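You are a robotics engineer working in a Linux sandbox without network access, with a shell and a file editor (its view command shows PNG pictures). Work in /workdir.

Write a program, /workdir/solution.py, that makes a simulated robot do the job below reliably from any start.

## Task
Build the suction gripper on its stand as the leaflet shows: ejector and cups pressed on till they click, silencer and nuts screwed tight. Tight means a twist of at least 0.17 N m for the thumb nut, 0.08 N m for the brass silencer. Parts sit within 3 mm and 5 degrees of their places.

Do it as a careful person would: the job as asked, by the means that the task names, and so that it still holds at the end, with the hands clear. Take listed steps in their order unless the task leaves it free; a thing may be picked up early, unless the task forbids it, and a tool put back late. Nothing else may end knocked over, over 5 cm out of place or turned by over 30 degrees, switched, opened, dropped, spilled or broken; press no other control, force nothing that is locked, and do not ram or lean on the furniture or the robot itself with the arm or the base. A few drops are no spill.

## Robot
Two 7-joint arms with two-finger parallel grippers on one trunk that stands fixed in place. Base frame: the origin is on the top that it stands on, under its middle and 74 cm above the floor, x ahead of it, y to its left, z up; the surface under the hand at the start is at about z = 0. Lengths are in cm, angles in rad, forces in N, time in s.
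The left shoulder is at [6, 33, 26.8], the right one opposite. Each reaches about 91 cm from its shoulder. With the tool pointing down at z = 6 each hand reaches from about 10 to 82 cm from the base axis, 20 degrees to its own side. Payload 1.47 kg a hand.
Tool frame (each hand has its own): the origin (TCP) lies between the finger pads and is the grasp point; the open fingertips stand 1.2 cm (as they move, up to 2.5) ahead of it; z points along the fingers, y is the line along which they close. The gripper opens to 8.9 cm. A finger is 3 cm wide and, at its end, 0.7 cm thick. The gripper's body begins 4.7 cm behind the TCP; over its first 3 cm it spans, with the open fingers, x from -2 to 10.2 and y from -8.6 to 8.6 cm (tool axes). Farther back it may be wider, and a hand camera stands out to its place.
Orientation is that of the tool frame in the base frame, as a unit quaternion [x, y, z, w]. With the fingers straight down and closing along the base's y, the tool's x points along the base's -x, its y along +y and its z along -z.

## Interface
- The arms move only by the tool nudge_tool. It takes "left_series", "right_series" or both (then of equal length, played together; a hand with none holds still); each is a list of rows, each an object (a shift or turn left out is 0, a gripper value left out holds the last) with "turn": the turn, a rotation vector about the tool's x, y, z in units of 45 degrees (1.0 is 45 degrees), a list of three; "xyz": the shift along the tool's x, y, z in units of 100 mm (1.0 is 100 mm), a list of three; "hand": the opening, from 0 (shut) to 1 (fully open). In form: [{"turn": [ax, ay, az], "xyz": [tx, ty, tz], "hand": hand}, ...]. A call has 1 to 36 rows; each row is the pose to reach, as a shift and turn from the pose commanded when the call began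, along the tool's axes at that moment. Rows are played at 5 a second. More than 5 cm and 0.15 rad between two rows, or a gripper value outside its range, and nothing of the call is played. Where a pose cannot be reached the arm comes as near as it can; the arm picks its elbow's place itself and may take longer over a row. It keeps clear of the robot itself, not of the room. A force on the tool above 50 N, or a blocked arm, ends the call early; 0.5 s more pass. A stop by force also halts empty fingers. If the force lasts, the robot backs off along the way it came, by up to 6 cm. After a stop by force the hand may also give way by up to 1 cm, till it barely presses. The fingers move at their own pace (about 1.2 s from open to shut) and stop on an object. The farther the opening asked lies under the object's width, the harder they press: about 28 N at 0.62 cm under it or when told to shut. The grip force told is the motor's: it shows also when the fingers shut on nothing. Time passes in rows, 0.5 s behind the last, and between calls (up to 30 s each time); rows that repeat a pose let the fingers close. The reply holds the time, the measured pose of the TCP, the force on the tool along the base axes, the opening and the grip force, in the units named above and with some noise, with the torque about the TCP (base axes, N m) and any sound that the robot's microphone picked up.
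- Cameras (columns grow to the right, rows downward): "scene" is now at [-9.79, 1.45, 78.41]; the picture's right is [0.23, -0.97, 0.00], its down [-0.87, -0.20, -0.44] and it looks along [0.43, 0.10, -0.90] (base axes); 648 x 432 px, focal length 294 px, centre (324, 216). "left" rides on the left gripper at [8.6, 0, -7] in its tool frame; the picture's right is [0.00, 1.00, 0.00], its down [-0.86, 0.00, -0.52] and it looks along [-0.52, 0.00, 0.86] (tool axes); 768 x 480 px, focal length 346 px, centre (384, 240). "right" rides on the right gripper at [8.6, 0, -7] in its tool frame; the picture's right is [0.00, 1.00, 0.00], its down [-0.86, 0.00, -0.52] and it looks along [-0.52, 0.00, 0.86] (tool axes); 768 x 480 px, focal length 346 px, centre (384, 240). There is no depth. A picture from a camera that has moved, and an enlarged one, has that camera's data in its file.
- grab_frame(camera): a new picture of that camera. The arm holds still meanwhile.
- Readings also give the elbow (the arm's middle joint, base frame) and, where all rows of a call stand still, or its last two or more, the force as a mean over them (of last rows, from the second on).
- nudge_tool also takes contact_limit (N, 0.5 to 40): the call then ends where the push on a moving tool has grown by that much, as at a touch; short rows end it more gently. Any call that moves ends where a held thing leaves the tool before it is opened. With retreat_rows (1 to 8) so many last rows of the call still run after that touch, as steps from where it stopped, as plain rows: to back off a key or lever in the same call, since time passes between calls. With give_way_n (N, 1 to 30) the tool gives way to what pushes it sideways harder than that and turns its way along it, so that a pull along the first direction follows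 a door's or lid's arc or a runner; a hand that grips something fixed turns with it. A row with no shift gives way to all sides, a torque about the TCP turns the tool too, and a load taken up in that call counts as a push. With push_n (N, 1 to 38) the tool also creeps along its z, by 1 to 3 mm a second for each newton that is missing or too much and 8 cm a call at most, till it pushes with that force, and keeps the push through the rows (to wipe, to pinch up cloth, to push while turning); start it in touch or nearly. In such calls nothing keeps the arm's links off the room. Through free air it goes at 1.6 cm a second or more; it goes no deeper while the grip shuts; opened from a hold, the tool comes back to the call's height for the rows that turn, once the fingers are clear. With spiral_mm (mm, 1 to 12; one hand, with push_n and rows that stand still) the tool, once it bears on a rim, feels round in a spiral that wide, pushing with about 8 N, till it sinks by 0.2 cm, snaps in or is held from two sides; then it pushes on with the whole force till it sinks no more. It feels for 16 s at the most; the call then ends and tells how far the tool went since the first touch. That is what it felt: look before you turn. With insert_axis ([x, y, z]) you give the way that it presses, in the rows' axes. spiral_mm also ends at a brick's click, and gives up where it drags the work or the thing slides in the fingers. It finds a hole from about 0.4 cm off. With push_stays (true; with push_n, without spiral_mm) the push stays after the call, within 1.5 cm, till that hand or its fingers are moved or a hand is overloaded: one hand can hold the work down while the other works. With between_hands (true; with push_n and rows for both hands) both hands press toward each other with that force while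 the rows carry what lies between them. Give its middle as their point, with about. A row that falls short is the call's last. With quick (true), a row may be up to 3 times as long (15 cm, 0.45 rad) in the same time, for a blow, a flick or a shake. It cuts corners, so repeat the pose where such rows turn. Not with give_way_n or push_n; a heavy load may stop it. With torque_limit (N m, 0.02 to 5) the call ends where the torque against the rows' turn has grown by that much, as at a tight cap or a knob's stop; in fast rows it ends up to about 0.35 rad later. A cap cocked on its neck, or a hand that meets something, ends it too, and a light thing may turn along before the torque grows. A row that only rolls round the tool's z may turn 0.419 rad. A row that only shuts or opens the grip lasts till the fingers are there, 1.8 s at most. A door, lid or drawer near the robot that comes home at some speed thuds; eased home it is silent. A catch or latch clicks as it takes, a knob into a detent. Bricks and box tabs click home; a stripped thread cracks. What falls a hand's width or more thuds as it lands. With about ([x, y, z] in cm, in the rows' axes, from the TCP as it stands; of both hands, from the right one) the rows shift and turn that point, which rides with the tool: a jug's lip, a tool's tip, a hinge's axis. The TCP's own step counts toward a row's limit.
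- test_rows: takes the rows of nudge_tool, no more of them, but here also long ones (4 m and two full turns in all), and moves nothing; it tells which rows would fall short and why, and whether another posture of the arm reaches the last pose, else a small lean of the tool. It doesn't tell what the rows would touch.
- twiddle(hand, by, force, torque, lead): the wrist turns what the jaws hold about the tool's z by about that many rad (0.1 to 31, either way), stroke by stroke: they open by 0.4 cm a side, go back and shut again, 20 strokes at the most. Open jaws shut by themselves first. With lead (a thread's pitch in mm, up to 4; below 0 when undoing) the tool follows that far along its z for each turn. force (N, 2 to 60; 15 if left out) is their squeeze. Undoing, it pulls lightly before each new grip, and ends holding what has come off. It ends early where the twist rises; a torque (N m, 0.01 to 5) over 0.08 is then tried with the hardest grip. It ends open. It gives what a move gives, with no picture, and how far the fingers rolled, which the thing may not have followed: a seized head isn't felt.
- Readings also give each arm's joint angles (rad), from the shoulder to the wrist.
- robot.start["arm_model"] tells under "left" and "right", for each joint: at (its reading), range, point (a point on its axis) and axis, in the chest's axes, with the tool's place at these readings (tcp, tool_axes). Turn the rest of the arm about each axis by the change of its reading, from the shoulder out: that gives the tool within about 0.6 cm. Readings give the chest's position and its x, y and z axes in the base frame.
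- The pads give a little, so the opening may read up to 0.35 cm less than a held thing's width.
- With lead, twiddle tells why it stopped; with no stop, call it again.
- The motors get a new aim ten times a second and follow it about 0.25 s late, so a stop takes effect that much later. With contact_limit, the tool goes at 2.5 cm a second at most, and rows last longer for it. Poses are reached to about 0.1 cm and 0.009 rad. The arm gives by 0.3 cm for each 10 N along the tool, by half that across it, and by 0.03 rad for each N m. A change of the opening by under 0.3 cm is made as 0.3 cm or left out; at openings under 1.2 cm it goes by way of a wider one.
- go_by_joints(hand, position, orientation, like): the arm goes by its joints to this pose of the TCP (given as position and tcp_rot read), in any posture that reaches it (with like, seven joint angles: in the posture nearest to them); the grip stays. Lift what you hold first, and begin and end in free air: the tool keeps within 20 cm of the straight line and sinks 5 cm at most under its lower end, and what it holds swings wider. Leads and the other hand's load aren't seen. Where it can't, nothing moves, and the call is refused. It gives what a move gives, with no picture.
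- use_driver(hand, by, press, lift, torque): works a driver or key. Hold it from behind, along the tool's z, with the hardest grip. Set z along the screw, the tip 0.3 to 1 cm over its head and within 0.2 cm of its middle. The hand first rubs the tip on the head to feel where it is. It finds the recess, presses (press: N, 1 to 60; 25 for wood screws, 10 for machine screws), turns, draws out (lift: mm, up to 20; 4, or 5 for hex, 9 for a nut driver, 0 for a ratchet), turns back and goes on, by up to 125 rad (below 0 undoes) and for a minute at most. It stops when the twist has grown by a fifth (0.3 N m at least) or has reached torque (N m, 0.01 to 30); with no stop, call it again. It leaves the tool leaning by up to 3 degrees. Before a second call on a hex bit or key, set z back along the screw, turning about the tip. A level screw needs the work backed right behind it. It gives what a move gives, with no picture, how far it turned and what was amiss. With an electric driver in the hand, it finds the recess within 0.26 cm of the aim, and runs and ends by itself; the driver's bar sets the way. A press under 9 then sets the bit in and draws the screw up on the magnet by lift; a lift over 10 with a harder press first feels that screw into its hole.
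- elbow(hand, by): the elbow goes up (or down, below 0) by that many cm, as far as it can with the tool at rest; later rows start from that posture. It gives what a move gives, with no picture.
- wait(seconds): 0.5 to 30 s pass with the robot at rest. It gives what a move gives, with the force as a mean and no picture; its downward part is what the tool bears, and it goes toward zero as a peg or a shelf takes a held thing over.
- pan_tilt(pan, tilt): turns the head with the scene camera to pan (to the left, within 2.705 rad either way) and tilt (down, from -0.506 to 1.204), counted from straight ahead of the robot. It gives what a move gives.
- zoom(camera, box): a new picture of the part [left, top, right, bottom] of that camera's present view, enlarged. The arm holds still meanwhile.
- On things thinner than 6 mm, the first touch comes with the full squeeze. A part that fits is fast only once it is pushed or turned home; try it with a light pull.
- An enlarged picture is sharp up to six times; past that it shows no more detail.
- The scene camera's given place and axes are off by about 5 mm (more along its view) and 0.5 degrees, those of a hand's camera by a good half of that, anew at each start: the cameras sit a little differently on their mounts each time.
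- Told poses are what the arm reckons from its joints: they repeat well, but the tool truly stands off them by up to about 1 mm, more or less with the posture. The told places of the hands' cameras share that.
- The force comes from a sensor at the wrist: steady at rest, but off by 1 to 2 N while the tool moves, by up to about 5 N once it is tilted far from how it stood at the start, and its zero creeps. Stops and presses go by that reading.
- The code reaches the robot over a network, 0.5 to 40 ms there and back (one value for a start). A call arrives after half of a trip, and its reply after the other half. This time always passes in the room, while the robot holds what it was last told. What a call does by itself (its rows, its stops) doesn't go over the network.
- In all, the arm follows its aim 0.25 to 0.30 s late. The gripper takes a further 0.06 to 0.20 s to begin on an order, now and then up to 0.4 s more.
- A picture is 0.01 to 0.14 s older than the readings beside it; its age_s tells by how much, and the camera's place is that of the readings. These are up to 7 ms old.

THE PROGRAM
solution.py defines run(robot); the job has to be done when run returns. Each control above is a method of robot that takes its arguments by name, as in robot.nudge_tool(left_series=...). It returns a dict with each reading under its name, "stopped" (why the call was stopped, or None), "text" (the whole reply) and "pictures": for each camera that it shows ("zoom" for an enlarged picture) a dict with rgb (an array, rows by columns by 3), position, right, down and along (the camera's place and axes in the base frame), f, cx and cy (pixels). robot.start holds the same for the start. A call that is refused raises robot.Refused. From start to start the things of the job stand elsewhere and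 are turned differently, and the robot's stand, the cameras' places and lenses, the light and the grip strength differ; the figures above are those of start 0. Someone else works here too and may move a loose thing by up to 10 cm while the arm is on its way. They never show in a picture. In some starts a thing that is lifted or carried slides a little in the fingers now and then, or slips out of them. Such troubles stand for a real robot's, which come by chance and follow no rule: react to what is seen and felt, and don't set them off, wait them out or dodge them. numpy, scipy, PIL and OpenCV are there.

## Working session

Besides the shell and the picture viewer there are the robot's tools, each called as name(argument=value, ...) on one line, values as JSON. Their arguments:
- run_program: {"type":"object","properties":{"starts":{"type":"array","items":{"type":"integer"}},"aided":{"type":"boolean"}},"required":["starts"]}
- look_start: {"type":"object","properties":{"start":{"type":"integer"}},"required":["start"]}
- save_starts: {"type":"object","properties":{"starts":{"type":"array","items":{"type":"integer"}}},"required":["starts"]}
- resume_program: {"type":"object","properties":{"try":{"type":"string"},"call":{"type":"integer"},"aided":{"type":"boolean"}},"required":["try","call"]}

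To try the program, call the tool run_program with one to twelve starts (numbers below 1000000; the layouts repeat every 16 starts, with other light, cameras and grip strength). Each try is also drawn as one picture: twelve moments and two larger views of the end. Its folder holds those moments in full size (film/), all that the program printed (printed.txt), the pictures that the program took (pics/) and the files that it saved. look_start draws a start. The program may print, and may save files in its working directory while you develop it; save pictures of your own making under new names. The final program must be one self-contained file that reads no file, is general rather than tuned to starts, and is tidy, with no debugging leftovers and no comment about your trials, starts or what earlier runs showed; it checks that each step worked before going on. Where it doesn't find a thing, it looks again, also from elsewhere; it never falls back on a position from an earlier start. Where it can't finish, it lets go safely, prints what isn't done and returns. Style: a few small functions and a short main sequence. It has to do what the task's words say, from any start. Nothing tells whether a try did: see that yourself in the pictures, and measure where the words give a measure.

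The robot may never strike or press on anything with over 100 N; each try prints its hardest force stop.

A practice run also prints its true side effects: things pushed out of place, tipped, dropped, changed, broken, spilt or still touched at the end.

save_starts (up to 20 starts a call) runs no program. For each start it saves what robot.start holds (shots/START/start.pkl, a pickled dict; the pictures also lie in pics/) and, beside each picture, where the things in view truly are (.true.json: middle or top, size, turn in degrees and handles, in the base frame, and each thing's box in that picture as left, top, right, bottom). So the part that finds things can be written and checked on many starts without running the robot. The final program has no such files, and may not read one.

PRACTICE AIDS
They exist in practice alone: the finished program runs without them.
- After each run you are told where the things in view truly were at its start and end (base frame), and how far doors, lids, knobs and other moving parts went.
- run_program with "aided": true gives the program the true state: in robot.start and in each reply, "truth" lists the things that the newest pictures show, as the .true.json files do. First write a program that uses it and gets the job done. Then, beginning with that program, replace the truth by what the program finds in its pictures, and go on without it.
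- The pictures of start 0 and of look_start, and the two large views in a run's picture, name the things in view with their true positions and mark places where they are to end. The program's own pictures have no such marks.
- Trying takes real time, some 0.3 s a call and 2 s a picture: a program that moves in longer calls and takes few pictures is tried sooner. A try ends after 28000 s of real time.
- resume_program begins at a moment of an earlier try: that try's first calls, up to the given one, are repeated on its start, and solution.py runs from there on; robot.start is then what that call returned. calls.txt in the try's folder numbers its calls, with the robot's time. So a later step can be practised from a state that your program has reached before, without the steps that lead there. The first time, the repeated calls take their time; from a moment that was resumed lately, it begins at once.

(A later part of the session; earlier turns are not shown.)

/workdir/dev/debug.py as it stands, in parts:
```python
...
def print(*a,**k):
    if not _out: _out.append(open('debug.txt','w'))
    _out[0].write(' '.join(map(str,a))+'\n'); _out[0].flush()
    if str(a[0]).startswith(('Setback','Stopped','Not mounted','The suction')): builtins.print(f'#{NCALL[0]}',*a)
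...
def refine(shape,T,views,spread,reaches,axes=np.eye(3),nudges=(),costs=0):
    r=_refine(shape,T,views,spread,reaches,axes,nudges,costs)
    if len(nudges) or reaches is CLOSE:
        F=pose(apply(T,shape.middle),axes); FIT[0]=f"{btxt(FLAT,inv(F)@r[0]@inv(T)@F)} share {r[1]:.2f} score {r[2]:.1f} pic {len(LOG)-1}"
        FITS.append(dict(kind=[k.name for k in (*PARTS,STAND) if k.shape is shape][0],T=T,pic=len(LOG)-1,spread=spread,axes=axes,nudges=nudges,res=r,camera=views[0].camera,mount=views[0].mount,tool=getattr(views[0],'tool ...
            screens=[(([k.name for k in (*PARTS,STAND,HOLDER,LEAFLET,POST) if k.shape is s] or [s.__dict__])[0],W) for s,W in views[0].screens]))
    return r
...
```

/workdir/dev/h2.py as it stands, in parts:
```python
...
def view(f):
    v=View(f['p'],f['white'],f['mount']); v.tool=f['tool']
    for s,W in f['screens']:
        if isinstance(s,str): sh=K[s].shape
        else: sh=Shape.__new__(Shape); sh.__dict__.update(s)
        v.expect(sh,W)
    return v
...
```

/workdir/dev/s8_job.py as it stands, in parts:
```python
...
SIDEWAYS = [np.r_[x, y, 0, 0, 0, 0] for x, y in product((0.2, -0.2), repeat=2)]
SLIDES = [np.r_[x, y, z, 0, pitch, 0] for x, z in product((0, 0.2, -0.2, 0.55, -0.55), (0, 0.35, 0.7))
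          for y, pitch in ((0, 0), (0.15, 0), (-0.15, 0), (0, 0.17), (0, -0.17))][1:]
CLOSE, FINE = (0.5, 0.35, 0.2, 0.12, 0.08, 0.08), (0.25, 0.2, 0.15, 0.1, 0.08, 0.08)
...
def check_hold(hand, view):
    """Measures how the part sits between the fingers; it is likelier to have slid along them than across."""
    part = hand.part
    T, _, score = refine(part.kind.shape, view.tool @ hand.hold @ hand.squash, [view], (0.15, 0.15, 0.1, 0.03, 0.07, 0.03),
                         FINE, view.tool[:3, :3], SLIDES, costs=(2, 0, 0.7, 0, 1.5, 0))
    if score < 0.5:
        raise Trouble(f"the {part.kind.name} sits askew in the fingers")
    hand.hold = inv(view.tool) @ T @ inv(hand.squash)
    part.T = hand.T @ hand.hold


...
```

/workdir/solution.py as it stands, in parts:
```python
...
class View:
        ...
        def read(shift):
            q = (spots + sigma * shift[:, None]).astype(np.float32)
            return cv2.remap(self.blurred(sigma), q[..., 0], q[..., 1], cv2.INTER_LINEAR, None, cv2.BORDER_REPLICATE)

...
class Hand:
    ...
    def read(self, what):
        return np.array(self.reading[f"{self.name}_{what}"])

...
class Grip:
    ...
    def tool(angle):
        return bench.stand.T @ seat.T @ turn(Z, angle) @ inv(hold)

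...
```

```bash
cd /workdir/dev; cat h5.py; echo ------; cat h6.py; echo ------; cat debug.py; echo ------; cat chaos.py; echo -----; cat lib.py; cat lg.sh
```

```text
from h2 import *
part=int(sys.argv[1]); rng=np.random.default_rng(part); R=[]; cnt={}
NUD=[np.r_[x, y, z, 0, pitch, 0] for x, z in product((0, 0.2, -0.2, 0.55, -0.55,0.9,-0.9), (0, 0.35, 0.7,1.05,-0.35))
          for y, pitch in ((0, 0), (0.15, 0), (-0.15, 0), (0, 0.17), (0, -0.17))]
MINS={'cup arm':.4,'ejector':.5,'silencer':.55,'thumb nut':.55,'suction cup':.45}
for n,f in list(enumerate(H))[part::2]:
    k=f['kind']
    if f['res'][1]<MINS[k] or cnt.get(k,0)>=(16 if k=='cup arm' else 9): continue
    cnt[k]=cnt.get(k,0)+1
    v=view(f); sh=K[k].shape; ref=f['res'][0]; axes=v.tool[:3,:3]
    for rep in range(2):
        a=rng.uniform(-1.9,1.9); m=rng.uniform(0.25,0.95); slide=np.r_[m*np.sin(a),0,m*np.cos(a),0,rng.normal(0,0.05),0]
        F=pose(apply(ref,sh.middle),axes); T=F@inv(step(slide))@inv(F)@ref
        frame=pose(apply(T,sh.middle),axes); fits=[]
        for nudge in NUD:
            moved=lambda x: frame@step(nudge+x)@inv(frame)@T
            x,share,sur=adjust(sh,[v],lambda x:[inv(v.camera)@moved(x)],np.array((0.15, 0.15, 0.1, 0.03, 0.07, 0.03)),FINE)
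            sc=sur/sh.radius+colour_score(v,sh,moved(x))
            fits.append(np.r_[nudge,nudge+x,sc,share,between(FLAT,inv(F)@moved(x)@inv(ref)@F)])
        R.append((k,f['run'],f['pic'],slide,np.array(fits)))
    pickle.dump(R,open(f'/tmp/h5_{part}.pkl','wb'))
------
from lib import *
K={k.name:k for k in PARTS}
R=sum((pickle.load(open(f'/tmp/h5_{i}.pkl','rb')) for i in (0,1)),[])
def ev(name,costf,sel):
    out=[]
    for k in K:
        bad=n=0
        for kk,run,pic,slide,F in R:
            if kk!=k: continue
            F=F[sel(F[:,:6])]; c=costf(K[k]); i=np.argmax(F[:,12]-np.abs(F[:,6:12])@c); e=F[i,14:]
            n+=1; bad+=(np.abs(e[:2]).max()>0.15 or abs(e[2])>0.25 or np.abs(e[3:]).max()>0.07)
        out.append(f'{k[:7]} {bad}/{n}')
    print(name.ljust(34),' '.join(out))
cur=lambda N:(np.abs(N[:,0])<0.6)&(N[:,2]>=0)&(N[:,2]<0.8)
alln=lambda N:N[:,0]<9
wide=lambda N:(N[:,2]>=0)&(N[:,2]<0.8)
widez=lambda N:(np.abs(N[:,0])<0.6)&(N[:,2]>=0)
widexz=lambda N:(N[:,2]>=0)
C=np.array((2, 0, 0.7, 0, 1.5, 0))
for sn,sel in (('cur',cur),('widex',wide),('widez',widez),('widexz',widexz),('all',alln)):
    ev(sn+' const',lambda k:C,sel)
    ev(sn+' scaled',lambda k:C*np.r_[[1.5/k.shape.radius]*3,1,1,1],sel)
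    ev(sn+' scaled2',lambda k:C*np.r_[[(1.5/k.shape.radius)**2]*3,1,1,1],sel)
    ev(sn+' none',lambda k:0*C,sel)
print()
for kk,run,pic,slide,F in R:
    if kk!='cup arm': continue
    F=F[wide(F[:,:6])]; c=C*np.r_[[1.5/6.6]*3,1,1,1]; i=np.argmax(F[:,12]-np.abs(F[:,6:12])@c); e=F[i,14:]
    bad=lambda e:(np.abs(e[:2]).max()>0.15 or abs(e[2])>0.25 or np.abs(e[3:]).max()>0.07)
    if bad(e):
        ok=[f for f in F if not bad(f[14:])]
        print(run,pic,slide[[0,2,4]],'err',e,'score %.2f'%F[i,12],'best good %.2f'%max([f[12] for f in ok],default=-9))
for cx in (0,0.7,1.3,2):
  for cz in (0,0.35,0.7):
    r={True:[0,0],False:[0,0]}
    for kk,run,pic,slide,F in R:
        if kk!='suction cup': continue
        F=F[wide(F[:,:6])]; i=np.argmax(F[:,12]-np.abs(F[:,6:12])@np.array((cx,0,cz,0,1.5,0))); e=F[i,14:]
        r[abs(slide[0])<0.3][0]+=int(np.abs(e[:2]).max()>0.15 or abs(e[2])>0.3); r[abs(slide[0])<0.3][1]+=1
    print(cx,cz,r)
------


# ---- development only
import pickle, time, functools, builtins
np.set_printoptions(precision=2, suppress=True, linewidth=200)
LOG=[]; NCALL=[0]; _out=[]
def print(*a,**k):
    if not _out: _out.append(open('debug.txt','w'))
    _out[0].write(' '.join(map(str,a))+'\n'); _out[0].flush()
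    if str(a[0]).startswith(('Setback','Stopped','Not mounted','The suction')): builtins.print(f'#{NCALL[0]}',*a)
class Spy:
    def __init__(s,r): s.r=r; s.start=r.start; s.Refused=r.Refused
    def __getattr__(s,k):
        def f(**a):
            NCALL[0]+=1
            try: r=getattr(s.r,k)(**a)
            except s.Refused as e:
                NCALL[0]-=1; print('   REFUSED',k,a.get('hand'),np.array(a.get('position',0)),np.array(a.get('like',0)),e); raise
            n=a.get('hand') or ('left' if 'left_series' in a else 'right')
            if k=='zoom': LOG.append(dict(r['pictures']['zoom'],hand=a['camera'],call=NCALL[0]))
            elif k not in('pan_tilt','grab_frame'):
                opt={q:v for q,v in a.items() if q not in('insert_axis','left_series','right_series','position','orientation','like','hand')}
                extra=[l for l in r['text'].split('\n') if not l.startswith(('left_','right_','time_s','chest','head pan','stopped')) and 'joints allow' not in l and l.strip()]
                print(f"   #{NCALL[0]} {r['time_s']:.0f}s {k[:5]} {n[0]} {opt or ''} p{r[n+'_position']} F{r[n+'_force']} gap {r[n+'_finger_gap']}/{r[n+'_finger_force']}",(r['stopped'] or '').split('; the commanded')[0].replace('the force on the tool changed by as much as was asked','TOUCH'),' | '.join(extra)[:420])
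            return r
        return f
def trace(name,fmt):
    g=globals(); f=g[name]
    @functools.wraps(f)
    def w(*a,**k):
        t=time.process_time()
        try: r=f(*a,**k)
        except Trouble as e: print(f'{name} TROUBLE {e}'); raise
        print(f'{name}:',fmt(r,*a,**k),f'({time.process_time()-t:.1f}s)'); return r
    g[name]=w
def ptxt(T): return f"{T[:3,3]} yaw {np.degrees(np.arctan2(T[1,0],T[0,0])):.1f} tilt {degrees_between(T[:3,2],Z):.1f}"
def btxt(A,B): b=between(A,B); return f"{b[:3]} {np.degrees(b[3:]).round(1)}"
_adjust=adjust; LAST=[None]
def adjust(*a):
    LAST[0]=_adjust(*a); return LAST[0]
trace('find',lambda r,kind,*a:f"{kind.name} "+'; '.join(f"{s:.1f} {t.middle.round(1)} t{degrees_between(t.T[:3,2],Z):.0f}" for s,t in r[:kind.count+1]))
trace('calibrate',lambda r,c,v,st,*a:f"{c.name} n{len(v)} mount {btxt(FLAT,c.mount)} stand {ptxt(st.T)} share {LAST[0][1]:.2f}")
_refine=refine; FIT=[None]
def refine(shape,T,views,spread,reaches,axes=np.eye(3),nudges=(),costs=0):
    r=_refine(shape,T,views,spread,reaches,axes,nudges,costs)
    if len(nudges) or reaches is CLOSE:
        F=pose(apply(T,shape.middle),axes); FIT[0]=f"{btxt(FLAT,inv(F)@r[0]@inv(T)@F)} share {r[1]:.2f} score {r[2]:.1f} pic {len(LOG)-1}"
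        FITS.append(dict(kind=[k.name for k in (*PARTS,STAND) if k.shape is shape][0],T=T,pic=len(LOG)-1,spread=spread,axes=axes,nudges=nudges,res=r,camera=views[0].camera,mount=views[0].mount,tool=getattr(views[0],'tool',None),
            screens=[(([k.name for k in (*PARTS,STAND,HOLDER,LEAFLET,POST) if k.shape is s] or [s.__dict__])[0],W) for s,W in views[0].screens]))
    return r
FITS=[]
trace('check_hold',lambda r,h,v:f"{h.part.kind.name} {FIT[0]}")
trace('seat_as_seen',lambda r,*a:FIT[0])
trace('look_on_seat',lambda r,*a:FIT[0])
trace('lower',lambda r,h,g,feel:f'{is_on(h.part,g,h.part.kind.proud)} off {(h.part.T-g)[:3,3]}')
trace('press',lambda r,*a:r)
trace('look_at',lambda r,b,h,p:f"{r} {ptxt(p.T)} pic {len(LOG)-1}")

def snapshot(bench,seats):
    th=bench.things
    D=dict(things=[(t.kind.name,t.T,t.loose) for t in th],hands=[dict(h.__dict__,robot=None,reading=None,linkage=h.linkage.__dict__,camera=cam_state(h.camera),part=th.index(h.part) if h.part else None) for h in bench.hands],head=cam_state(bench.head),seats=[th.index(s.part) if s.part else None for s in seats],call=NCALL[0])
    pickle.dump(D,open(f'state_{NCALL[0]}.pkl','wb'))
def cam_state(c): return dict(c.__dict__,robot=None,first=dict(f=c.first.f,centre=c.first.centre))
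def restore(robot,D):
    def obj(cls,d,**k): o=cls.__new__(cls); o.__dict__.update(d); o.__dict__.update(k); return o
    cam=lambda d: obj(Camera,d,robot=robot,first=obj(View,d['first']))
    K={k.name:k for k in (*PARTS,STAND,HOLDER,LEAFLET,POST)}
    th=[Thing(K[n],T,l) for n,T,l in D['things']]
    H=[obj(Hand,d,robot=robot,reading=robot.start,linkage=obj(Linkage,d['linkage']),camera=cam(d['camera']),part=None if d['part'] is None else th[d['part']]) for d in D['hands']]
    for h in H: h.home=pose((36, h.side * 46, 60)) @ turn(Z, -h.side * 90) @ DOWN; h.home_q=h.linkage.turned_out(h.home,h.side); h.keep_out=h.linkage.keep_out(h.home_q); h.clicked=False
    b=obj(Bench,dict(hands=H,head=cam(D['head']),things=th,leaflet=th[3],stand=th[4],setbacks=0,doubts=[])); NCALL[0]=D['call']
    seats=leaflet_steps()
    for s,i in zip(seats,D.get('seats',[])): s.part=None if i is None else th[i]
    return b,seats

_keep=keep_trying; BENCH=[None]
def keep_trying(bench,seats,task,*a):
    BENCH[0]=bench; print('=====',task.__name__,getattr(getattr(a and a[0],'kind',None),'name',''),f'cpu {time.process_time():.0f}s'); snapshot(bench,seats); return _keep(bench,seats,task,*a)
def dump():
    b=BENCH[0]; pickle.dump(LOG,open('log.pkl','wb'))
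    pickle.dump(dict(fits=FITS,white=b and {c.name:c.white for c in (b.head,*[h.camera for h in b.hands])}),open('fits.pkl','wb'))
_run=run
def run(robot):
    try: _run(Spy(robot))
    finally: dump()
------

# ---- development only: drops parts on purpose
import os
RNG=np.random.default_rng(int.from_bytes(os.urandom(4),'little')); DROPS={}; P_DROP=0.3
_go=Hand.go
def go(self,T,q):
    part=self.part
    if part and not self.shut and DROPS.get(part.kind.name,0)<(2 if part.kind is CUP else 1) and RNG.random()<P_DROP:
        DROPS[part.kind.name]=DROPS.get(part.kind.name,0)+1
        f=RNG.choice([0,0.5,0.75,0.9,1]); m=self.q+f*(q-self.q)
        if f: _go(self,self.linkage.forward(m)[0],m)
        self.part=None; self.grip(self.width+0.6); self.part=part
        builtins.print(f'#{NCALL[0]} DROP {part.kind.name} at {part.middle.round(0)}')
        self.grip(0)
    return _go(self,T,q)
Hand.go=go
-----
import glob,json,pickle,time,sys,os
for _f in sorted(glob.glob('/workdir/dev/s[0-9]_*.py')): exec(compile(open(_f).read(),_f,'exec'))
from mont import mont
LENS_AXIS = np.array([-0.518, 0, 0.8555])
np.set_printoptions(precision=2,suppress=True,linewidth=170)
NAMES={'cup arm':ARM,'thumb nut':NUT,'suction cup':CUP,'vacuum ejector':EJECTOR,'brass silencer':SILENCER,'cup holder':HOLDER,'leaflet':LEAFLET}
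def truth(s):
    out={}
    for f in glob.glob(f'/workdir/shots/{s%16}/pics/000_*.true.json'):
        for t in json.load(open(f))['things']:
            out[(t['name'],round(t['centre'][0]),round(t['centre'][1]))]=t
    return list(out.values())
def draw(view,things,im=None,col=(255,255,0)):
    if im is None: im=np.ascontiguousarray(np.clip(view.rgb*160,0,255).astype(np.uint8))
    for t in things:
        for u,v in view.edges(t.kind.shape,inv(view.camera)@t.T)[1]: im[int(round(v)),int(round(u))]=col
    return im
def survey(s):
    D=pickle.load(open(f'/workdir/runs/009_start{s}/log.pkl','rb'))
    V=[View(p,D['white'][p['hand']]) for p in D['log']]
    for v,p in zip(V,D['log']):
        if p['hand']!='scene':
            lens=pose((8.6,0,-7),np.c_[Y,np.cross(LENS_AXIS,Y),LENS_AXIS]); v.expect(finger_shape(OPEN,.3),v.told@inv(lens))
    return V,D
STARTS=[1,2,3,5,6,7,8,9,10,11,13,14]
class Fake:
    class Refused(Exception): pass
    def __init__(s): s.start={}
def offline(path):
    g={}; src=open('/workdir/dev/debug.py').read(); a=src.index('def restore'); b=src.index('return b,seats')+15
    NCALL=[0]; g=dict(globals(),NCALL=NCALL); exec(src[a:b],g)
    r=Fake(); b,seats=g['restore'](r,pickle.load(open(path,'rb')))
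    for h in b.hands:
        q=h.home_q
        r.start.update({h.name+'_position':h.home[:3,3],h.name+'_tcp_rot':Rotation.from_matrix(h.home[:3,:3]).as_quat(),h.name+'_joint angles':q,h.name+'_finger_gap':8.88})
    return b,seats
#!/bin/bash
# lg.sh run from to
awk -v a=$2 -v b=$3 '{ if (match($0,/^ +#[0-9]+/)) {n=substr($1,2)+0}; if (n>=a && n<=b) print }' /workdir/runs/$1/debug.txt | sed 's/ ([0-9.]*s)$//; s/{.contact_limit.: \([0-9]*\)}/cl\1/; s/^   //' | cut -c1-${4:-200}
```

```bash
cd /workdir/dev; cp -r /workdir/dev /workdir/dev_bak4 2>/dev/null; ls /tmp/h5_*.pkl; OMP_NUM_THREADS=1 timeout 500 python3 h6.py 2>&1 | tail -60
```

```text
/tmp/h5_0.pkl
/tmp/h5_1.pkl
cur const                          cup arm 32/60 suction 16/36 silence 5/36 thumb n 4/36 ejector 5/36
cur scaled                         cup arm 17/60 suction 16/36 silence 5/36 thumb n 4/36 ejector 5/36
cur scaled2                        cup arm 17/60 suction 16/36 silence 5/36 thumb n 4/36 ejector 5/36
cur none                           cup arm 17/60 suction 9/36 silence 6/36 thumb n 3/36 ejector 5/36
widex const                        cup arm 31/60 suction 15/36 silence 0/36 thumb n 0/36 ejector 0/36
widex scaled                       cup arm 11/60 suction 15/36 silence 0/36 thumb n 1/36 ejector 0/36
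widex scaled2                      cup arm 11/60 suction 15/36 silence 0/36 thumb n 2/36 ejector 0/36
widex none                         cup arm 11/60 suction 7/36 silence 1/36 thumb n 0/36 ejector 0/36
widez const                        cup arm 32/60 suction 19/36 silence 5/36 thumb n 4/36 ejector 5/36
widez scaled                       cup arm 17/60 suction 19/36 silence 5/36 thumb n 4/36 ejector 5/36
widez scaled2                      cup arm 17/60 suction 19/36 silence 5/36 thumb n 4/36 ejector 5/36
widez none                         cup arm 17/60 suction 10/36 silence 6/36 thumb n 3/36 ejector 5/36
widexz const                       cup arm 31/60 suction 18/36 silence 0/36 thumb n 0/36 ejector 0/36
widexz scaled                      cup arm 11/60 suction 18/36 silence 0/36 thumb n 1/36 ejector 0/36
widexz scaled2                     cup arm 11/60 suction 18/36 silence 0/36 thumb n 2/36 ejector 0/36
widexz none                        cup arm 11/60 suction 8/36 silence 1/36 thumb n 0/36 ejector 0/36
all const                          cup arm 30/60 suction 17/36 silence 0/36 thumb n 0/36 ejector 0/36
all scaled                         cup arm 10/60 suction 17/36 silence 0/36 thumb n 1/36 ejector 0/36
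all scaled2                        cup arm 10/60 suction 17/36 silence 0/36 thumb n 1/36 ejector 0/36
all none                           cup arm 11/60 suction 7/36 silence 1/36 thumb n 0/36 ejector 0/36

027_start68 29 [-0.04  0.94 -0.06] err [-0.1   0.05 -0.56 -0.   -0.1  -0.01] score 1.40 best good 0.58
027_start68 29 [ 0.8  -0.15 -0.16] err [-0.64 -0.04  0.6   0.01 -0.04 -0.  ] score 1.01 best good 0.97
027_start73 47 [0.37 0.17 0.12] err [-0.41  0.05 -0.21  0.01 -0.12 -0.01] score 1.16 best good 1.22
030_start74 35 [ 0.34  0.08 -0.07] err [-0.11  0.03  0.31  0.01  0.06 -0.01] score 1.11 best good 0.80
030_start74 55 [0.88 0.32 0.05] err [ 0.09  0.03 -0.32  0.   -0.03 -0.  ] score 1.65 best good 1.55
030_start74 55 [-0.27  0.9  -0.05] err [ 0.23  0.01 -0.19  0.    0.01 -0.  ] score 1.86 best good 1.25
022_start54 26 [-0.1   0.5  -0.05] err [-0.12  0.07 -0.48  0.   -0.11 -0.01] score 1.01 best good 0.82
030_start74 53 [-0.69  0.01 -0.09] err [-0.2   0.01  0.24  0.   -0.03  0.  ] score 2.12 best good 1.67
030_start76 97 [ 0.69 -0.14 -0.04] err [ 0.18 -0.02  0.16 -0.    0.05  0.  ] score 1.40 best good 1.16
030_start78 46 [-0.42  0.13 -0.04] err [ 0.15 -0.01 -0.14 -0.    0.01  0.  ] score 1.46 best good 1.00
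030_start79 56 [0.26 0.89 0.04] err [-0.2   0.03 -0.2   0.   -0.07 -0.01] score 1.21 best good 1.22
0 0 {True: [2, 9], False: [5, 27]}
0 0.35 {True: [2, 9], False: [5, 27]}
0 0.7 {True: [2, 9], False: [4, 27]}
0.7 0 {True: [2, 9], False: [7, 27]}
0.7 0.35 {True: [2, 9], False: [6, 27]}
0.7 0.7 {True: [2, 9], False: [6, 27]}
1.3 0 {True: [4, 9], False: [8, 27]}
1.3 0.35 {True: [2, 9], False: [8, 27]}
1.3 0.7 {True: [2, 9], False: [8, 27]}
2 0 {True: [4, 9], False: [11, 27]}
2 0.35 {True: [5, 9], False: [11, 27]}
2 0.7 {True: [3, 9], False: [12, 27]}
```

```bash
cd /workdir/dev; python3 - <<'E'
s=open('s8_job.py').read()
s=s.replace("product((0, 0.2, -0.2, 0.55, -0.55), (0, 0.35, 0.7))","product((0, 0.2, -0.2, 0.55, -0.55, 0.9, -0.9), (0, 0.35, 0.7))")
old="""    part = hand.part
    T, _, score = refine(part.kind.shape, view.tool @ hand.hold @ hand.squash, [view], (0.15, 0.15, 0.1, 0.03, 0.07, 0.03),
                         FINE, view.tool[:3, :3], SLIDES, costs=(2, 0, 0.7, 0, 1.5, 0))
"""
new="""    part, shape = hand.part, hand.part.kind.shape
    T, _, score = refine(shape, view.tool @ hand.hold @ hand.squash, [view], (0.15, 0.15, 0.1, 0.03, 0.07, 0.03),
                         FINE, view.tool[:3, :3], SLIDES, costs=(2 / shape.radius, 0, 1 / shape.radius, 0, 1.5, 0))
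"""
assert old in s
s=s.replace(old,new)
open('s8_job.py','w').write(s)
E
cat s[0-9]_*.py debug.py chaos.py > ../solution.py; python3 -c "
import sys; sys.path.insert(0,'/workdir'); import solution as S
print([(k.name,round(k.shape.radius,2)) for k in S.PARTS], len(S.SLIDES))"
```

```text
[('cup arm', np.float64(6.66)), ('suction cup', np.float64(1.56)), ('silencer', np.float64(1.56)), ('thumb nut', np.float64(1.42)), ('ejector', np.float64(2.89))] 104
```

run_program(starts=[82,83,84,85,86,87,88,89])

```text
start 82: the program ran to its end; ended at 735 s after 202 calls; force stops 0; side effects: none; picture: runs/031_start82/film.png
truly, at the start (base frame, cm): cup arm middle [30.7, 26.0, 2.6], turned 70.0 degrees; cup arm middle [31.0, 41.1, 2.6], turned -11.0 degrees; thumb nut middle [12.4, 11.9, 0.8], turned -72.0 degrees; suction cup middle [18.2, 9.3, 1.1], turned -89.0 degrees; suction cup middle [43.9, 15.7, 1.1], turned 29.0 degrees; thumb nut middle [17.4, 22.2, 0.8], turned 91.0 degrees; suction cup middle [11.9, -16.3, 1.9], turned 85.0 degrees; suction cup middle [38.1, 0.6, 1.1], turned -45.0 degrees; vacuum ejector middle [31.2, -29.8, 1.1], turned -80.0 degrees; brass silencer middle [24.7, 12.4, 1.8], turned 41.0 degrees; leaflet middle [61.2, 9.1, 13.3], turned -99.0 degrees; cup holder middle [20.9, -12.7, 0.7], turned -100.0 degrees
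truly, at the end (base frame, cm): cup arm middle [30.1, 16.4, 8.8], turned -90.0 degrees; cup arm middle [30.0, 3.6, 8.8], turned -90.0 degrees; thumb nut middle [12.4, 11.9, 0.8], turned -72.0 degrees; suction cup middle [18.2, 9.3, 1.1], turned -89.0 degrees; suction cup middle [43.9, 15.7, 1.1], turned 29.0 degrees; thumb nut middle [14.8, 36.9, 1.0], turned -129.0 degrees; suction cup middle [11.9, -16.3, 1.9], turned 85.0 degrees; suction cup middle [38.1, 0.6, 1.1], turned -45.0 degrees; vacuum ejector middle [30.0, 10.0, 7.6], turned -90.0 degrees; brass silencer middle [31.3, 10.0, 9.7], turned 51.0 degrees
#146 DROP thumb nut at [24. 20. 16.]
#148 Setback: the thumb nut slipped out of the fingers.
#153 Setback: the thumb nut is not on its seat.
#183 Setback: the fingers missed the thumb nut.
#202 Setback: the left arm has no free way.
#202 Setback: the left arm has no free way.
#202 Setback: the left arm has no free way.
#202 Setback: the left arm has no free way.
#202 Setback: the left arm has no free way.
#202 Setback: the left arm has no free way.
#202 Setback: the left arm has no free way.
#202 Stopped: too many setbacks.
#202 Not mounted: thumb nut, thumb nut, suction cup, suction cup, suction cup, suction cup

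start 83: the program ran to its end; ended at 1257 s after 327 calls; force stops 0; side effects: vg ejector on the floor; picture: runs/031_start83/film.png
truly, at the start (base frame, cm): cup arm middle [14.1, 22.1, 2.6], turned 122.0 degrees; cup arm middle [25.1, 33.8, 2.6], turned 36.0 degrees; thumb nut middle [49.1, 13.3, 0.8], turned -166.0 degrees; suction cup middle [36.4, -22.6, 1.1], turned -118.0 degrees; suction cup middle [42.0, -15.4, 1.9], turned 78.0 degrees; thumb nut middle [49.0, 23.8, 0.8], turned -83.0 degrees; suction cup middle [12.6, -8.3, 1.1], turned -11.0 degrees; suction cup middle [20.1, 6.2, 1.1], turned -87.0 degrees; vacuum ejector middle [35.3, 0.1, 1.9], turned 69.0 degrees; brass silencer middle [42.2, 4.1, 0.8], turned -12.0 degrees; leaflet middle [66.9, 22.9, 13.3], turned -98.0 degrees; cup holder middle [37.0, -7.5, 0.7], turned -90.0 degrees
truly, at the end (base frame, cm): cup arm middle [14.1, 22.1, 2.6], turned 122.0 degrees; cup arm middle [25.1, 33.8, 2.6], turned 36.0 degrees; thumb nut middle [49.1, 13.3, 0.8], turned -166.0 degrees; suction cup middle [36.4, -22.6, 1.1], turned -118.0 degrees; suction cup middle [42.0, -15.4, 1.9], turned 78.0 degrees; thumb nut middle [49.0, 23.8, 0.8], turned -83.0 degrees; suction cup middle [12.6, -8.3, 1.1], turned -11.0 degrees; suction cup middle [20.1, 6.2, 1.1], turned -87.0 degrees; vacuum ejector middle [-36.3, 26.4, -72.9], turned 140.0 degrees; brass silencer middle [21.1, -3.0, 0.8], turned -13.0 degrees
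#70 DROP ejector at [35. 15. 17.]
#72 Setback: the ejector slipped out of the fingers.
#76 Setback: the ejector is not on its seat.
#105 Setback: the ejector is gone.
#135 Setback: the ejector is gone.
#164 Setback: the ejector is gone.
#197 Setback: the ejector is gone.
#226 Setback: the ejector is gone.
#255 Setback: the ejector is gone.
#284 Setback: the ejector is gone.
#324 Setback: the ejector is gone.
#324 Stopped: too many setbacks.
#327 Not mounted: ejector, silencer, cup arm, cup arm, thumb nut, thumb nut, suction cup, suction cup, suction cup, suction cup

start 84: the program ran to its end; ended at 1419 s after 452 calls; force stops 0; side effects: none; picture: runs/031_start84/film.png
truly, at the start (base frame, cm): cup arm middle [47.5, 13.7, 2.6], turned -111.0 degrees; cup arm middle [37.2, 43.1, 2.6], turned 87.0 degrees; thumb nut middle [51.4, 25.2, 0.8], turned 67.0 degrees; suction cup middle [51.1, 5.1, 1.1], turned -162.0 degrees; suction cup middle [44.3, 3.6, 1.1], turned 7.0 degrees; thumb nut middle [34.5, 26.3, 0.8], turned 20.0 degrees; suction cup middle [20.8, 16.1, 1.1], turned -21.0 degrees; suction cup middle [20.2, 4.0, 1.1], turned -35.0 degrees; vacuum ejector middle [29.1, -19.3, 1.6], turned -166.0 degrees; brass silencer middle [41.1, -2.9, 1.6], turned 113.0 degrees; cup holder middle [36.9, -10.1, 0.7], turned -76.0 degrees; leaflet middle [66.0, 6.5, 13.3], turned -93.0 degrees
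truly, at the end (base frame, cm): cup arm middle [35.0, 21.4, 8.7], turned 90.0 degrees; cup arm middle [35.0, 8.6, 8.8], turned 90.0 degrees; thumb nut middle [35.0, 21.4, 8.3], turned -95.0 degrees; suction cup middle [51.1, 5.1, 1.1], turned -162.0 degrees; suction cup middle [44.3, 3.6, 1.1], turned 7.0 degrees; thumb nut middle [29.8, 59.4, 0.8], turned -104.0 degrees; suction cup middle [20.8, 16.1, 1.1], turned -21.0 degrees; suction cup middle [20.2, 4.0, 1.1], turned -35.0 degrees; vacuum ejector middle [35.0, 15.0, 7.6], turned -91.0 degrees; brass silencer middle [36.3, 15.0, 9.7], turned 78.0 degrees
#44 Setback: the fingers missed the ejector.
#61 DROP ejector at [30. -1. 26.]
#63 Setback: the ejector slipped out of the fingers.
#175 DROP thumb nut at [35. 22. 17.]
#177 Setback: the thumb nut slipped out of the fingers.
#180 Setback: the thumb nut is not on its seat.
#225 Setback: no thumb nut is to be seen.
#254 Setback: the thumb nut is gone.
#282 Setback: no thumb nut is to be seen.
#306 Setback: no thumb nut is to be seen.
#330 Setback: no thumb nut is to be seen.
#354 Setback: no thumb nut is to be seen.
#378 Setback: no thumb nut is to be seen.
#402 Setback: no thumb nut is to be seen.
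#426 Setback: no thumb nut is to be seen.
#450 Setback: no thumb nut is to be seen.
#450 Stopped: too many setbacks.
#450 Not mounted: thumb nut, suction cup, suction cup, suction cup, suction cup

start 85: the program ran to its end; ended at 1492 s after 380 calls; force stops 0; side effects: none; picture: runs/031_start85/film.png
truly, at the start (base frame, cm): cup arm middle [46.5, 4.1, 2.6], turned 119.0 degrees; cup arm middle [24.0, 18.2, 2.6], turned 84.0 degrees; thumb nut middle [27.6, 34.4, 0.8], turned -175.0 degrees; suction cup middle [20.9, -20.7, 1.1], turned -158.0 degrees; suction cup middle [21.8, -11.3, 1.1], turned 82.0 degrees; thumb nut middle [45.3, 13.5, 0.8], turned 129.0 degrees; suction cup middle [29.7, -4.9, 1.1], turned 91.0 degrees; suction cup middle [38.8, -5.2, 1.1], turned 112.0 degrees; vacuum ejector middle [49.3, -23.7, 1.1], turned 104.0 degrees; brass silencer middle [23.0, 7.4, 0.8], turned 37.0 degrees; cup holder middle [37.0, -17.5, 0.7], turned -90.0 degrees; leaflet middle [65.5, 14.9, 13.3], turned -96.0 degrees
truly, at the end (base frame, cm): cup arm middle [35.0, 11.4, 8.8], turned 90.0 degrees; cup arm middle [35.0, -1.4, 8.7], turned -90.0 degrees; thumb nut middle [35.0, -1.4, 8.3], turned -166.0 degrees; suction cup middle [30.0, -1.4, 11.7], turned -175.0 degrees; suction cup middle [40.0, 11.4, 11.7], turned 128.0 degrees; thumb nut middle [35.0, 11.4, 8.3], turned 37.0 degrees; suction cup middle [30.0, 11.4, 11.7], turned 58.0 degrees; suction cup middle [40.0, -1.4, 11.7], turned 162.0 degrees; vacuum ejector middle [35.0, 5.0, 7.6], turned -90.0 degrees; brass silencer middle [36.3, 5.0, 9.7], turned 32.0 degrees
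#122 Setback: the cup arm slipped out of the fingers.
#139 DROP cup arm at [32.  7. 29.]
#141 Setback: the cup arm slipped out of the fingers.
#246 DROP suction cup at [40.  7. 17.]
#248 Setback: the suction cup slipped out of the fingers.
#256 Setback: the suction cup is not on its seat.
#283 DROP suction cup at [21.  6. 17.]
#285 Setback: the suction cup slipped out of the fingers.
#380 The suction gripper is built.

start 86: the program ran to its end; ended at 1239 s after 312 calls; force stops 0; side effects: none; picture: runs/031_start86/film.png
truly, at the start (base frame, cm): cup arm middle [21.0, 4.9, 2.6], turned 180.0 degrees; cup arm middle [37.0, 29.0, 2.6], turned -48.0 degrees; thumb nut middle [45.1, 10.5, 0.8], turned -126.0 degrees; suction cup middle [26.1, 17.2, 1.1], turned -129.0 degrees; suction cup middle [44.8, -2.9, 1.1], turned 104.0 degrees; thumb nut middle [40.2, 17.9, 0.8], turned -97.0 degrees; suction cup middle [46.5, 3.2, 1.1], turned 120.0 degrees; suction cup middle [51.5, -12.4, 1.1], turned 54.0 degrees; vacuum ejector middle [51.3, -7.3, 1.1], turned 133.0 degrees; brass silencer middle [39.4, -29.9, 0.8], turned -136.0 degrees; cup holder middle [37.0, -17.5, 0.7], turned -90.0 degrees; leaflet middle [66.3, -2.4, 13.3], turned -91.0 degrees
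truly, at the end (base frame, cm): cup arm middle [35.0, 11.4, 8.7], turned 90.0 degrees; cup arm middle [35.0, -1.4, 8.7], turned -90.0 degrees; thumb nut middle [35.0, 11.4, 8.3], turned -144.0 degrees; suction cup middle [40.0, -1.4, 11.7], turned 12.0 degrees; suction cup middle [30.0, 11.4, 11.7], turned 43.0 degrees; thumb nut middle [35.0, -1.4, 8.3], turned -90.0 degrees; suction cup middle [40.0, 11.4, 11.7], turned 148.0 degrees; suction cup middle [30.0, -1.4, 11.7], turned 40.0 degrees; vacuum ejector middle [35.0, 5.0, 7.6], turned -90.0 degrees; brass silencer middle [36.3, 5.0, 9.7], turned -82.0 degrees
#80 DROP silencer at [35. -1. 29.]
#82 Setback: the silencer slipped out of the fingers.
#239 Setback: the fingers missed the suction cup.
#312 The suction gripper is built.

start 87: the program ran to its end; ended at 1455 s after 390 calls; force stops 0; side effects: none; picture: runs/031_start87/film.png
truly, at the start (base frame, cm): cup arm middle [45.3, 4.5, 2.6], turned 164.0 degrees; cup arm middle [34.4, 19.2, 2.6], turned -115.0 degrees; thumb nut middle [43.8, 20.5, 0.8], turned 56.0 degrees; suction cup middle [48.6, -9.7, 1.1], turned 65.0 degrees; suction cup middle [21.4, -0.1, 1.1], turned -9.0 degrees; thumb nut middle [50.6, 14.8, 0.8], turned -176.0 degrees; suction cup middle [30.5, -10.3, 1.1], turned 54.0 degrees; suction cup middle [51.1, -20.8, 1.1], turned 52.0 degrees; vacuum ejector middle [27.5, -27.9, 1.7], turned 180.0 degrees; brass silencer middle [39.3, -7.4, 0.8], turned 96.0 degrees; cup holder middle [37.0, -22.5, 0.7], turned -90.0 degrees; leaflet middle [65.9, 8.7, 13.3], turned -89.0 degrees
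truly, at the end (base frame, cm): cup arm middle [35.0, 6.4, 8.7], turned -90.0 degrees; cup arm middle [35.0, -6.4, 8.8], turned 90.0 degrees; thumb nut middle [35.0, -6.4, 8.3], turned 180.0 degrees; suction cup middle [40.0, -6.4, 11.7], turned 80.0 degrees; suction cup middle [30.0, 6.4, 11.7], turned -10.0 degrees; thumb nut middle [35.0, 6.4, 8.3], turned 128.0 degrees; suction cup middle [40.0, 6.3, 11.7], turned 9.0 degrees; suction cup middle [30.0, -6.4, 11.7], turned 82.0 degrees; vacuum ejector middle [35.0, 0.0, 7.6], turned -89.0 degrees; brass silencer middle [36.3, 0.0, 9.7], turned -84.0 degrees
#45 DROP silencer at [ 40. -13.  17.]
#47 Setback: the silencer slipped out of the fingers.
#89 DROP ejector at [34. -0. 18.]
#91 Setback: the ejector slipped out of the fingers.
#95 Setback: the ejector is not on its seat.
#125 Setback: the right arm has no free way.
#145 Setback: the fingers missed the ejector.
#284 DROP thumb nut at [39.  0. 16.]
#286 Setback: the thumb nut slipped out of the fingers.
#289 Setback: the thumb nut is not on its seat.
#383 The suction gripper is built.

start 88: the program ran to its end; ended at 1322 s after 364 calls; force stops 0; side effects: none; picture: runs/031_start88/film.png
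truly, at the start (base frame, cm): cup arm middle [34.8, 28.9, 2.6], turned -75.0 degrees; cup arm middle [18.0, 21.4, 2.6], turned -86.0 degrees; thumb nut middle [20.5, -1.6, 0.8], turned 29.0 degrees; suction cup middle [35.0, -23.1, 1.9], turned 129.0 degrees; suction cup middle [31.6, 17.2, 1.1], turned -106.0 degrees; thumb nut middle [33.9, 41.8, 0.8], turned 79.0 degrees; suction cup middle [44.8, -2.7, 1.1], turned 159.0 degrees; suction cup middle [45.6, -10.6, 1.1], turned -121.0 degrees; vacuum ejector middle [16.7, -11.0, 1.1], turned 29.0 degrees; brass silencer middle [37.6, 17.7, 0.8], turned -162.0 degrees; leaflet middle [60.4, 13.0, 13.3], turned -91.0 degrees; cup holder middle [32.0, -17.5, 0.7], turned -90.0 degrees
truly, at the end (base frame, cm): cup arm middle [29.9, -1.4, 8.7], turned -89.0 degrees; cup arm middle [30.1, 11.4, 8.7], turned -90.0 degrees; thumb nut middle [30.0, -1.4, 8.3], turned 106.0 degrees; suction cup middle [34.9, -1.3, 11.7], turned 143.0 degrees; suction cup middle [35.1, 11.4, 11.7], turned -62.0 degrees; thumb nut middle [30.0, 11.4, 8.3], turned -53.0 degrees; suction cup middle [25.1, 11.4, 11.7], turned 126.0 degrees; suction cup middle [24.9, -1.5, 11.7], turned -109.0 degrees; vacuum ejector middle [30.0, 5.0, 7.6], turned -90.0 degrees; brass silencer middle [31.3, 5.0, 9.7], turned 87.0 degrees
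#142 DROP thumb nut at [27.  7. 17.]
#144 Setback: the thumb nut slipped out of the fingers.
#147 Setback: the thumb nut is not on its seat.
#238 DROP suction cup at [45. -3. 17.]
#240 Setback: the suction cup slipped out of the fingers.
#248 Setback: the suction cup is not on its seat.
#294 DROP suction cup at [ 46. -11.  17.]
#296 Setback: the suction cup slipped out of the fingers.
#305 Setback: the suction cup is not on its seat.
#361 The suction gripper is built.

start 89: the program ran to its end; ended at 1205 s after 314 calls; force stops 0; side effects: none; picture: runs/031_start89/film.png
truly, at the start (base frame, cm): cup arm middle [44.5, 12.8, 2.6], turned 148.0 degrees; cup arm middle [31.2, 34.8, 2.6], turned 35.0 degrees; thumb nut middle [51.9, 14.5, 0.8], turned -69.0 degrees; suction cup middle [29.4, -18.1, 1.9], turned 27.0 degrees; suction cup middle [27.4, 22.4, 1.1], turned 86.0 degrees; thumb nut middle [52.5, 30.1, 0.8], turned 43.0 degrees; suction cup middle [24.3, 2.9, 1.1], turned 68.0 degrees; suction cup middle [31.3, -10.1, 1.9], turned -147.0 degrees; vacuum ejector middle [21.8, -24.8, 1.1], turned 146.0 degrees; brass silencer middle [45.0, 0.8, 0.8], turned -65.0 degrees; cup holder middle [37.0, -12.5, 0.7], turned -90.0 degrees; leaflet middle [65.6, 6.6, 13.3], turned -90.0 degrees
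truly, at the end (base frame, cm): cup arm middle [35.0, 16.4, 8.7], turned 89.0 degrees; cup arm middle [34.9, 3.6, 8.8], turned -90.0 degrees; thumb nut middle [35.0, 16.4, 8.3], turned -95.0 degrees; suction cup middle [29.9, 3.5, 11.7], turned 57.0 degrees; suction cup middle [30.0, 16.4, 11.7], turned 40.0 degrees; thumb nut middle [35.0, 3.6, 8.3], turned -52.0 degrees; suction cup middle [40.0, 16.3, 11.7], turned 84.0 degrees; suction cup middle [39.9, 3.6, 11.7], turned -146.0 degrees; vacuum ejector middle [35.0, 10.0, 7.6], turned -90.0 degrees; brass silencer middle [36.3, 10.0, 9.7], turned 79.0 degrees
#58 DROP ejector at [34.  4. 24.]
#60 Setback: the ejector slipped out of the fingers.
#64 Setback: the ejector is not on its seat.
#160 DROP cup arm at [37. 14. 20.]
#162 Setback: the cup arm slipped out of the fingers.
#165 Setback: the cup arm is not on its seat.
#314 The suction gripper is built.
```

```bash
cd /workdir/dev; ./lg.sh 031_start82 144 203 230 | cut -c1-230 | tail -95
```

```text
#144 435s nudge r  p[17.44, 22.26, 18.72] F[0.1, 0.2, -0.4] gap 2.27/28.5  
#145 439s go_by r  p[23.92, 19.69, 18.73] F[-0.1, 0.3, -0.4] gap 2.27/28.3  
#146 440s nudge r  p[23.91, 19.69, 18.73] F[0.0, 0.3, -0.3] gap 3.01/0.1  heard: thud
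#147 442s nudge r  p[23.91, 19.69, 18.72] F[0.0, 0.3, -0.2] gap 0.0/23.2  
#148 444s nudge r  p[23.91, 19.69, 18.72] F[0.0, 0.4, -0.2] gap 0.0/22.1  
Setback: the thumb nut slipped out of the fingers.
#149 445s go_by r  p[23.96, 19.68, 28.7] F[-0.1, 0.0, 0.1] gap 0.0/22.0  
#150 449s go_by r  p[35.95, -45.97, 60.04] F[0.1, 0.3, -0.1] gap 0.0/22.5  
#151 454s go_by l  p[29.94, 16.31, 17.92] F[0.5, 0.3, 0.5] gap 2.83/0.2  
#152 455s nudge l cl8 p[29.94, 16.32, 17.85] F[-0.1, 0.3, 0.1] gap 5.42/0.0  
look_on_seat TROUBLE the thumb nut is not on its seat
Setback: the thumb nut is not on its seat.
#154 460s go_by l  p[36.02, 45.94, 60.04] F[0.4, -0.2, 0.6] gap 5.42/0.1  
find: holder 6.7 [ 21.  -12.9   0.7] t0; -1.2 [34.2 11.   0.7] t0
find: suction cup 7.5 [ 12.  -16.5   1.9] t0; 6.6 [38.3  0.5  1.1] t0; 6.5 [43.9 15.7  1.1] t0; 6.3 [18.2  9.1  1.1] t0
find: thumb nut 8.1 [12.4 11.7  0.7] t0; 6.8 [15.  36.9  1.2] t89; 3.8 [58.1 31.   1.2] t90
#161 493s go_by l  p[20.66, 41.32, 18.72] F[0.2, 0.1, 0.6] gap 5.42/0.0  
#162 499s nudge l cl8 p[20.7, 41.29, 6.68] F[0.0, -0.1, 1.0] gap 5.42/0.2  
find: thumb nut 4.3 [15.  37.6  0.7] t0
look_at: False [15.   37.56 -0.  ] yaw -74.1 tilt 0.1 pic 39
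#164 531s nudge l  p[25.84, 44.77, 10.02] F[0.1, -0.5, 0.6] gap 5.42/0.0  
#165 533s nudge l  p[25.88, 44.83, 18.75] F[0.1, -0.7, 0.7] gap 5.42/0.1  
#166 537s go_by l  p[20.24, 39.02, 18.57] F[0.4, 0.3, 0.6] gap 5.42/0.0  
#167 542s nudge l cl8 p[20.17, 39.04, 8.39] F[0.4, -0.2, 0.5] gap 5.42/0.0  
find: thumb nut 5.1 [14.6 36.8  1.2] t90
look_at: False [13.88 36.62  1.2 ] yaw -72.5 tilt 89.7 pic 40
#169 563s nudge l  p[24.91, 40.36, 13.29] F[0.2, 0.1, 0.2] gap 5.42/0.0  
#170 565s nudge l  p[24.93, 40.37, 18.62] F[0.6, 0.1, 0.5] gap 5.42/0.1  
#171 569s go_by l  p[22.41, 37.79, 18.73] F[0.5, -0.4, 0.3] gap 5.42/0.0  
#172 575s nudge l cl8 p[22.43, 37.8, 6.83] F[0.3, 0.3, 0.4] gap 5.42/0.0  
find: thumb nut 4.1 [15.4 36.9  1.2] t90
look_at: False [16.11 37.13  1.21] yaw -76.3 tilt 90.0 pic 41
#174 603s nudge l  p[28.47, 38.69, 10.17] F[0.1, -0.1, 0.4] gap 5.42/0.0  
#175 605s nudge l  p[28.51, 38.68, 18.83] F[0.4, 0.0, 0.5] gap 5.42/0.1  
#176 607s go_by l  p[20.88, 36.38, 18.93] F[0.2, 0.3, 0.6] gap 5.42/0.1  
#177 612s nudge l cl8 p[20.94, 36.27, 8.42] F[0.2, 0.5, 0.4] gap 5.42/0.0  
find: thumb nut 5.2 [14.9 36.8  1.2] t90
look_at: True [15.63 36.94  1.2 ] yaw -83.0 tilt 89.6 pic 42
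#179 615s nudge l  p[19.0, 35.81, 6.95] F[0.3, 0.2, 0.6] gap 3.25/0.1  
#180 617s nudge l cl5 p[17.05, 36.01, 5.28] F[0.2, 0.4, 0.0] gap 3.25/0.0  left hand out of reach, approached as far as the arm can: row 2 (row 2: the arm would meet the robot's body; short by 0.7 cm and 0.0 rad)
#181 618s nudge l  p[17.05, 36.01, 5.28] F[0.3, 0.5, 0.1] gap 0.0/20.3  
#182 620s nudge l  p[17.05, 36.01, 5.28] F[0.3, 0.4, 0.0] gap 3.18/0.1  
#183 622s nudge l  p[20.38, 35.58, 8.3] F[0.2, 0.1, 0.1] gap 3.18/0.0  
Setback: the fingers missed the thumb nut.
#184 624s nudge l  p[25.46, 34.88, 13.04] F[0.3, -0.1, 0.2] gap 3.18/0.1  
#185 625s nudge l  p[25.49, 34.86, 18.82] F[-0.1, 0.1, 0.2] gap 3.18/0.0  
#186 631s go_by l  p[36.01, 46.01, 60.01] F[0.1, 1.2, 0.2] gap 3.18/0.1  
find: holder 6.6 [ 21.  -12.9   0.7] t0; -1.3 [34.2 11.   0.7] t0
find: suction cup 7.4 [ 12.  -16.5   1.9] t0; 6.5 [38.2  0.5  1.1] t0; 6.4 [18.2  9.1  1.1] t0; 6.3 [43.9 15.7  1.1] t0
find: thumb nut 8.1 [12.4 11.7  0.7] t0; 6.9 [15.  36.9  1.2] t90; 3.8 [58.1 31.3  1.2] t90
#193 664s go_by l  p[19.66, 39.13, 18.64] F[0.0, -0.2, 0.8] gap 3.18/0.0  
#194 668s nudge l cl8 p[19.76, 39.15, 8.56] F[-0.1, 0.4, 0.5] gap 5.39/0.0  
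find: thumb nut 5.1 [15.4 37.   1.2] t90
look_at: False [15.2  36.32  1.2 ] yaw 164.2 tilt 89.7 pic 49
#196 700s nudge l  p[24.27, 41.34, 13.44] F[0.2, 0.3, 0.7] gap 5.39/0.1  
#197 702s nudge l  p[24.3, 41.36, 18.71] F[0.2, 0.2, 0.5] gap 5.39/0.1  
#198 706s go_by l  p[18.89, 42.3, 18.95] F[0.3, 0.1, 0.5] gap 5.39/0.1  
#199 711s nudge l cl8 p[18.83, 42.25, 8.45] F[-0.2, 0.4, 0.9] gap 5.39/0.0  
find: thumb nut 4.9 [15.1 37.   1.2] t89
look_at: False [15.76 37.25  1.19] yaw -69.6 tilt 89.0 pic 50
#201 733s nudge l  p[21.43, 46.63, 13.22] F[0.2, 0.5, 1.0] gap 5.39/0.0  
#202 735s nudge l  p[21.44, 46.69, 18.98] F[-0.4, 0.1, 1.1] gap 5.39/0.1  
Setback: the left arm has no free way.
Setback: the left arm has no free way.
Setback: the left arm has no free way.
Setback: the left arm has no free way.
Setback: the left arm has no free way.
Setback: the left arm has no free way.
Setback: the left arm has no free way.
Stopped: too many setbacks.
Not mounted: thumb nut, thumb nut, suction cup, suction cup, suction cup, suction cup
```

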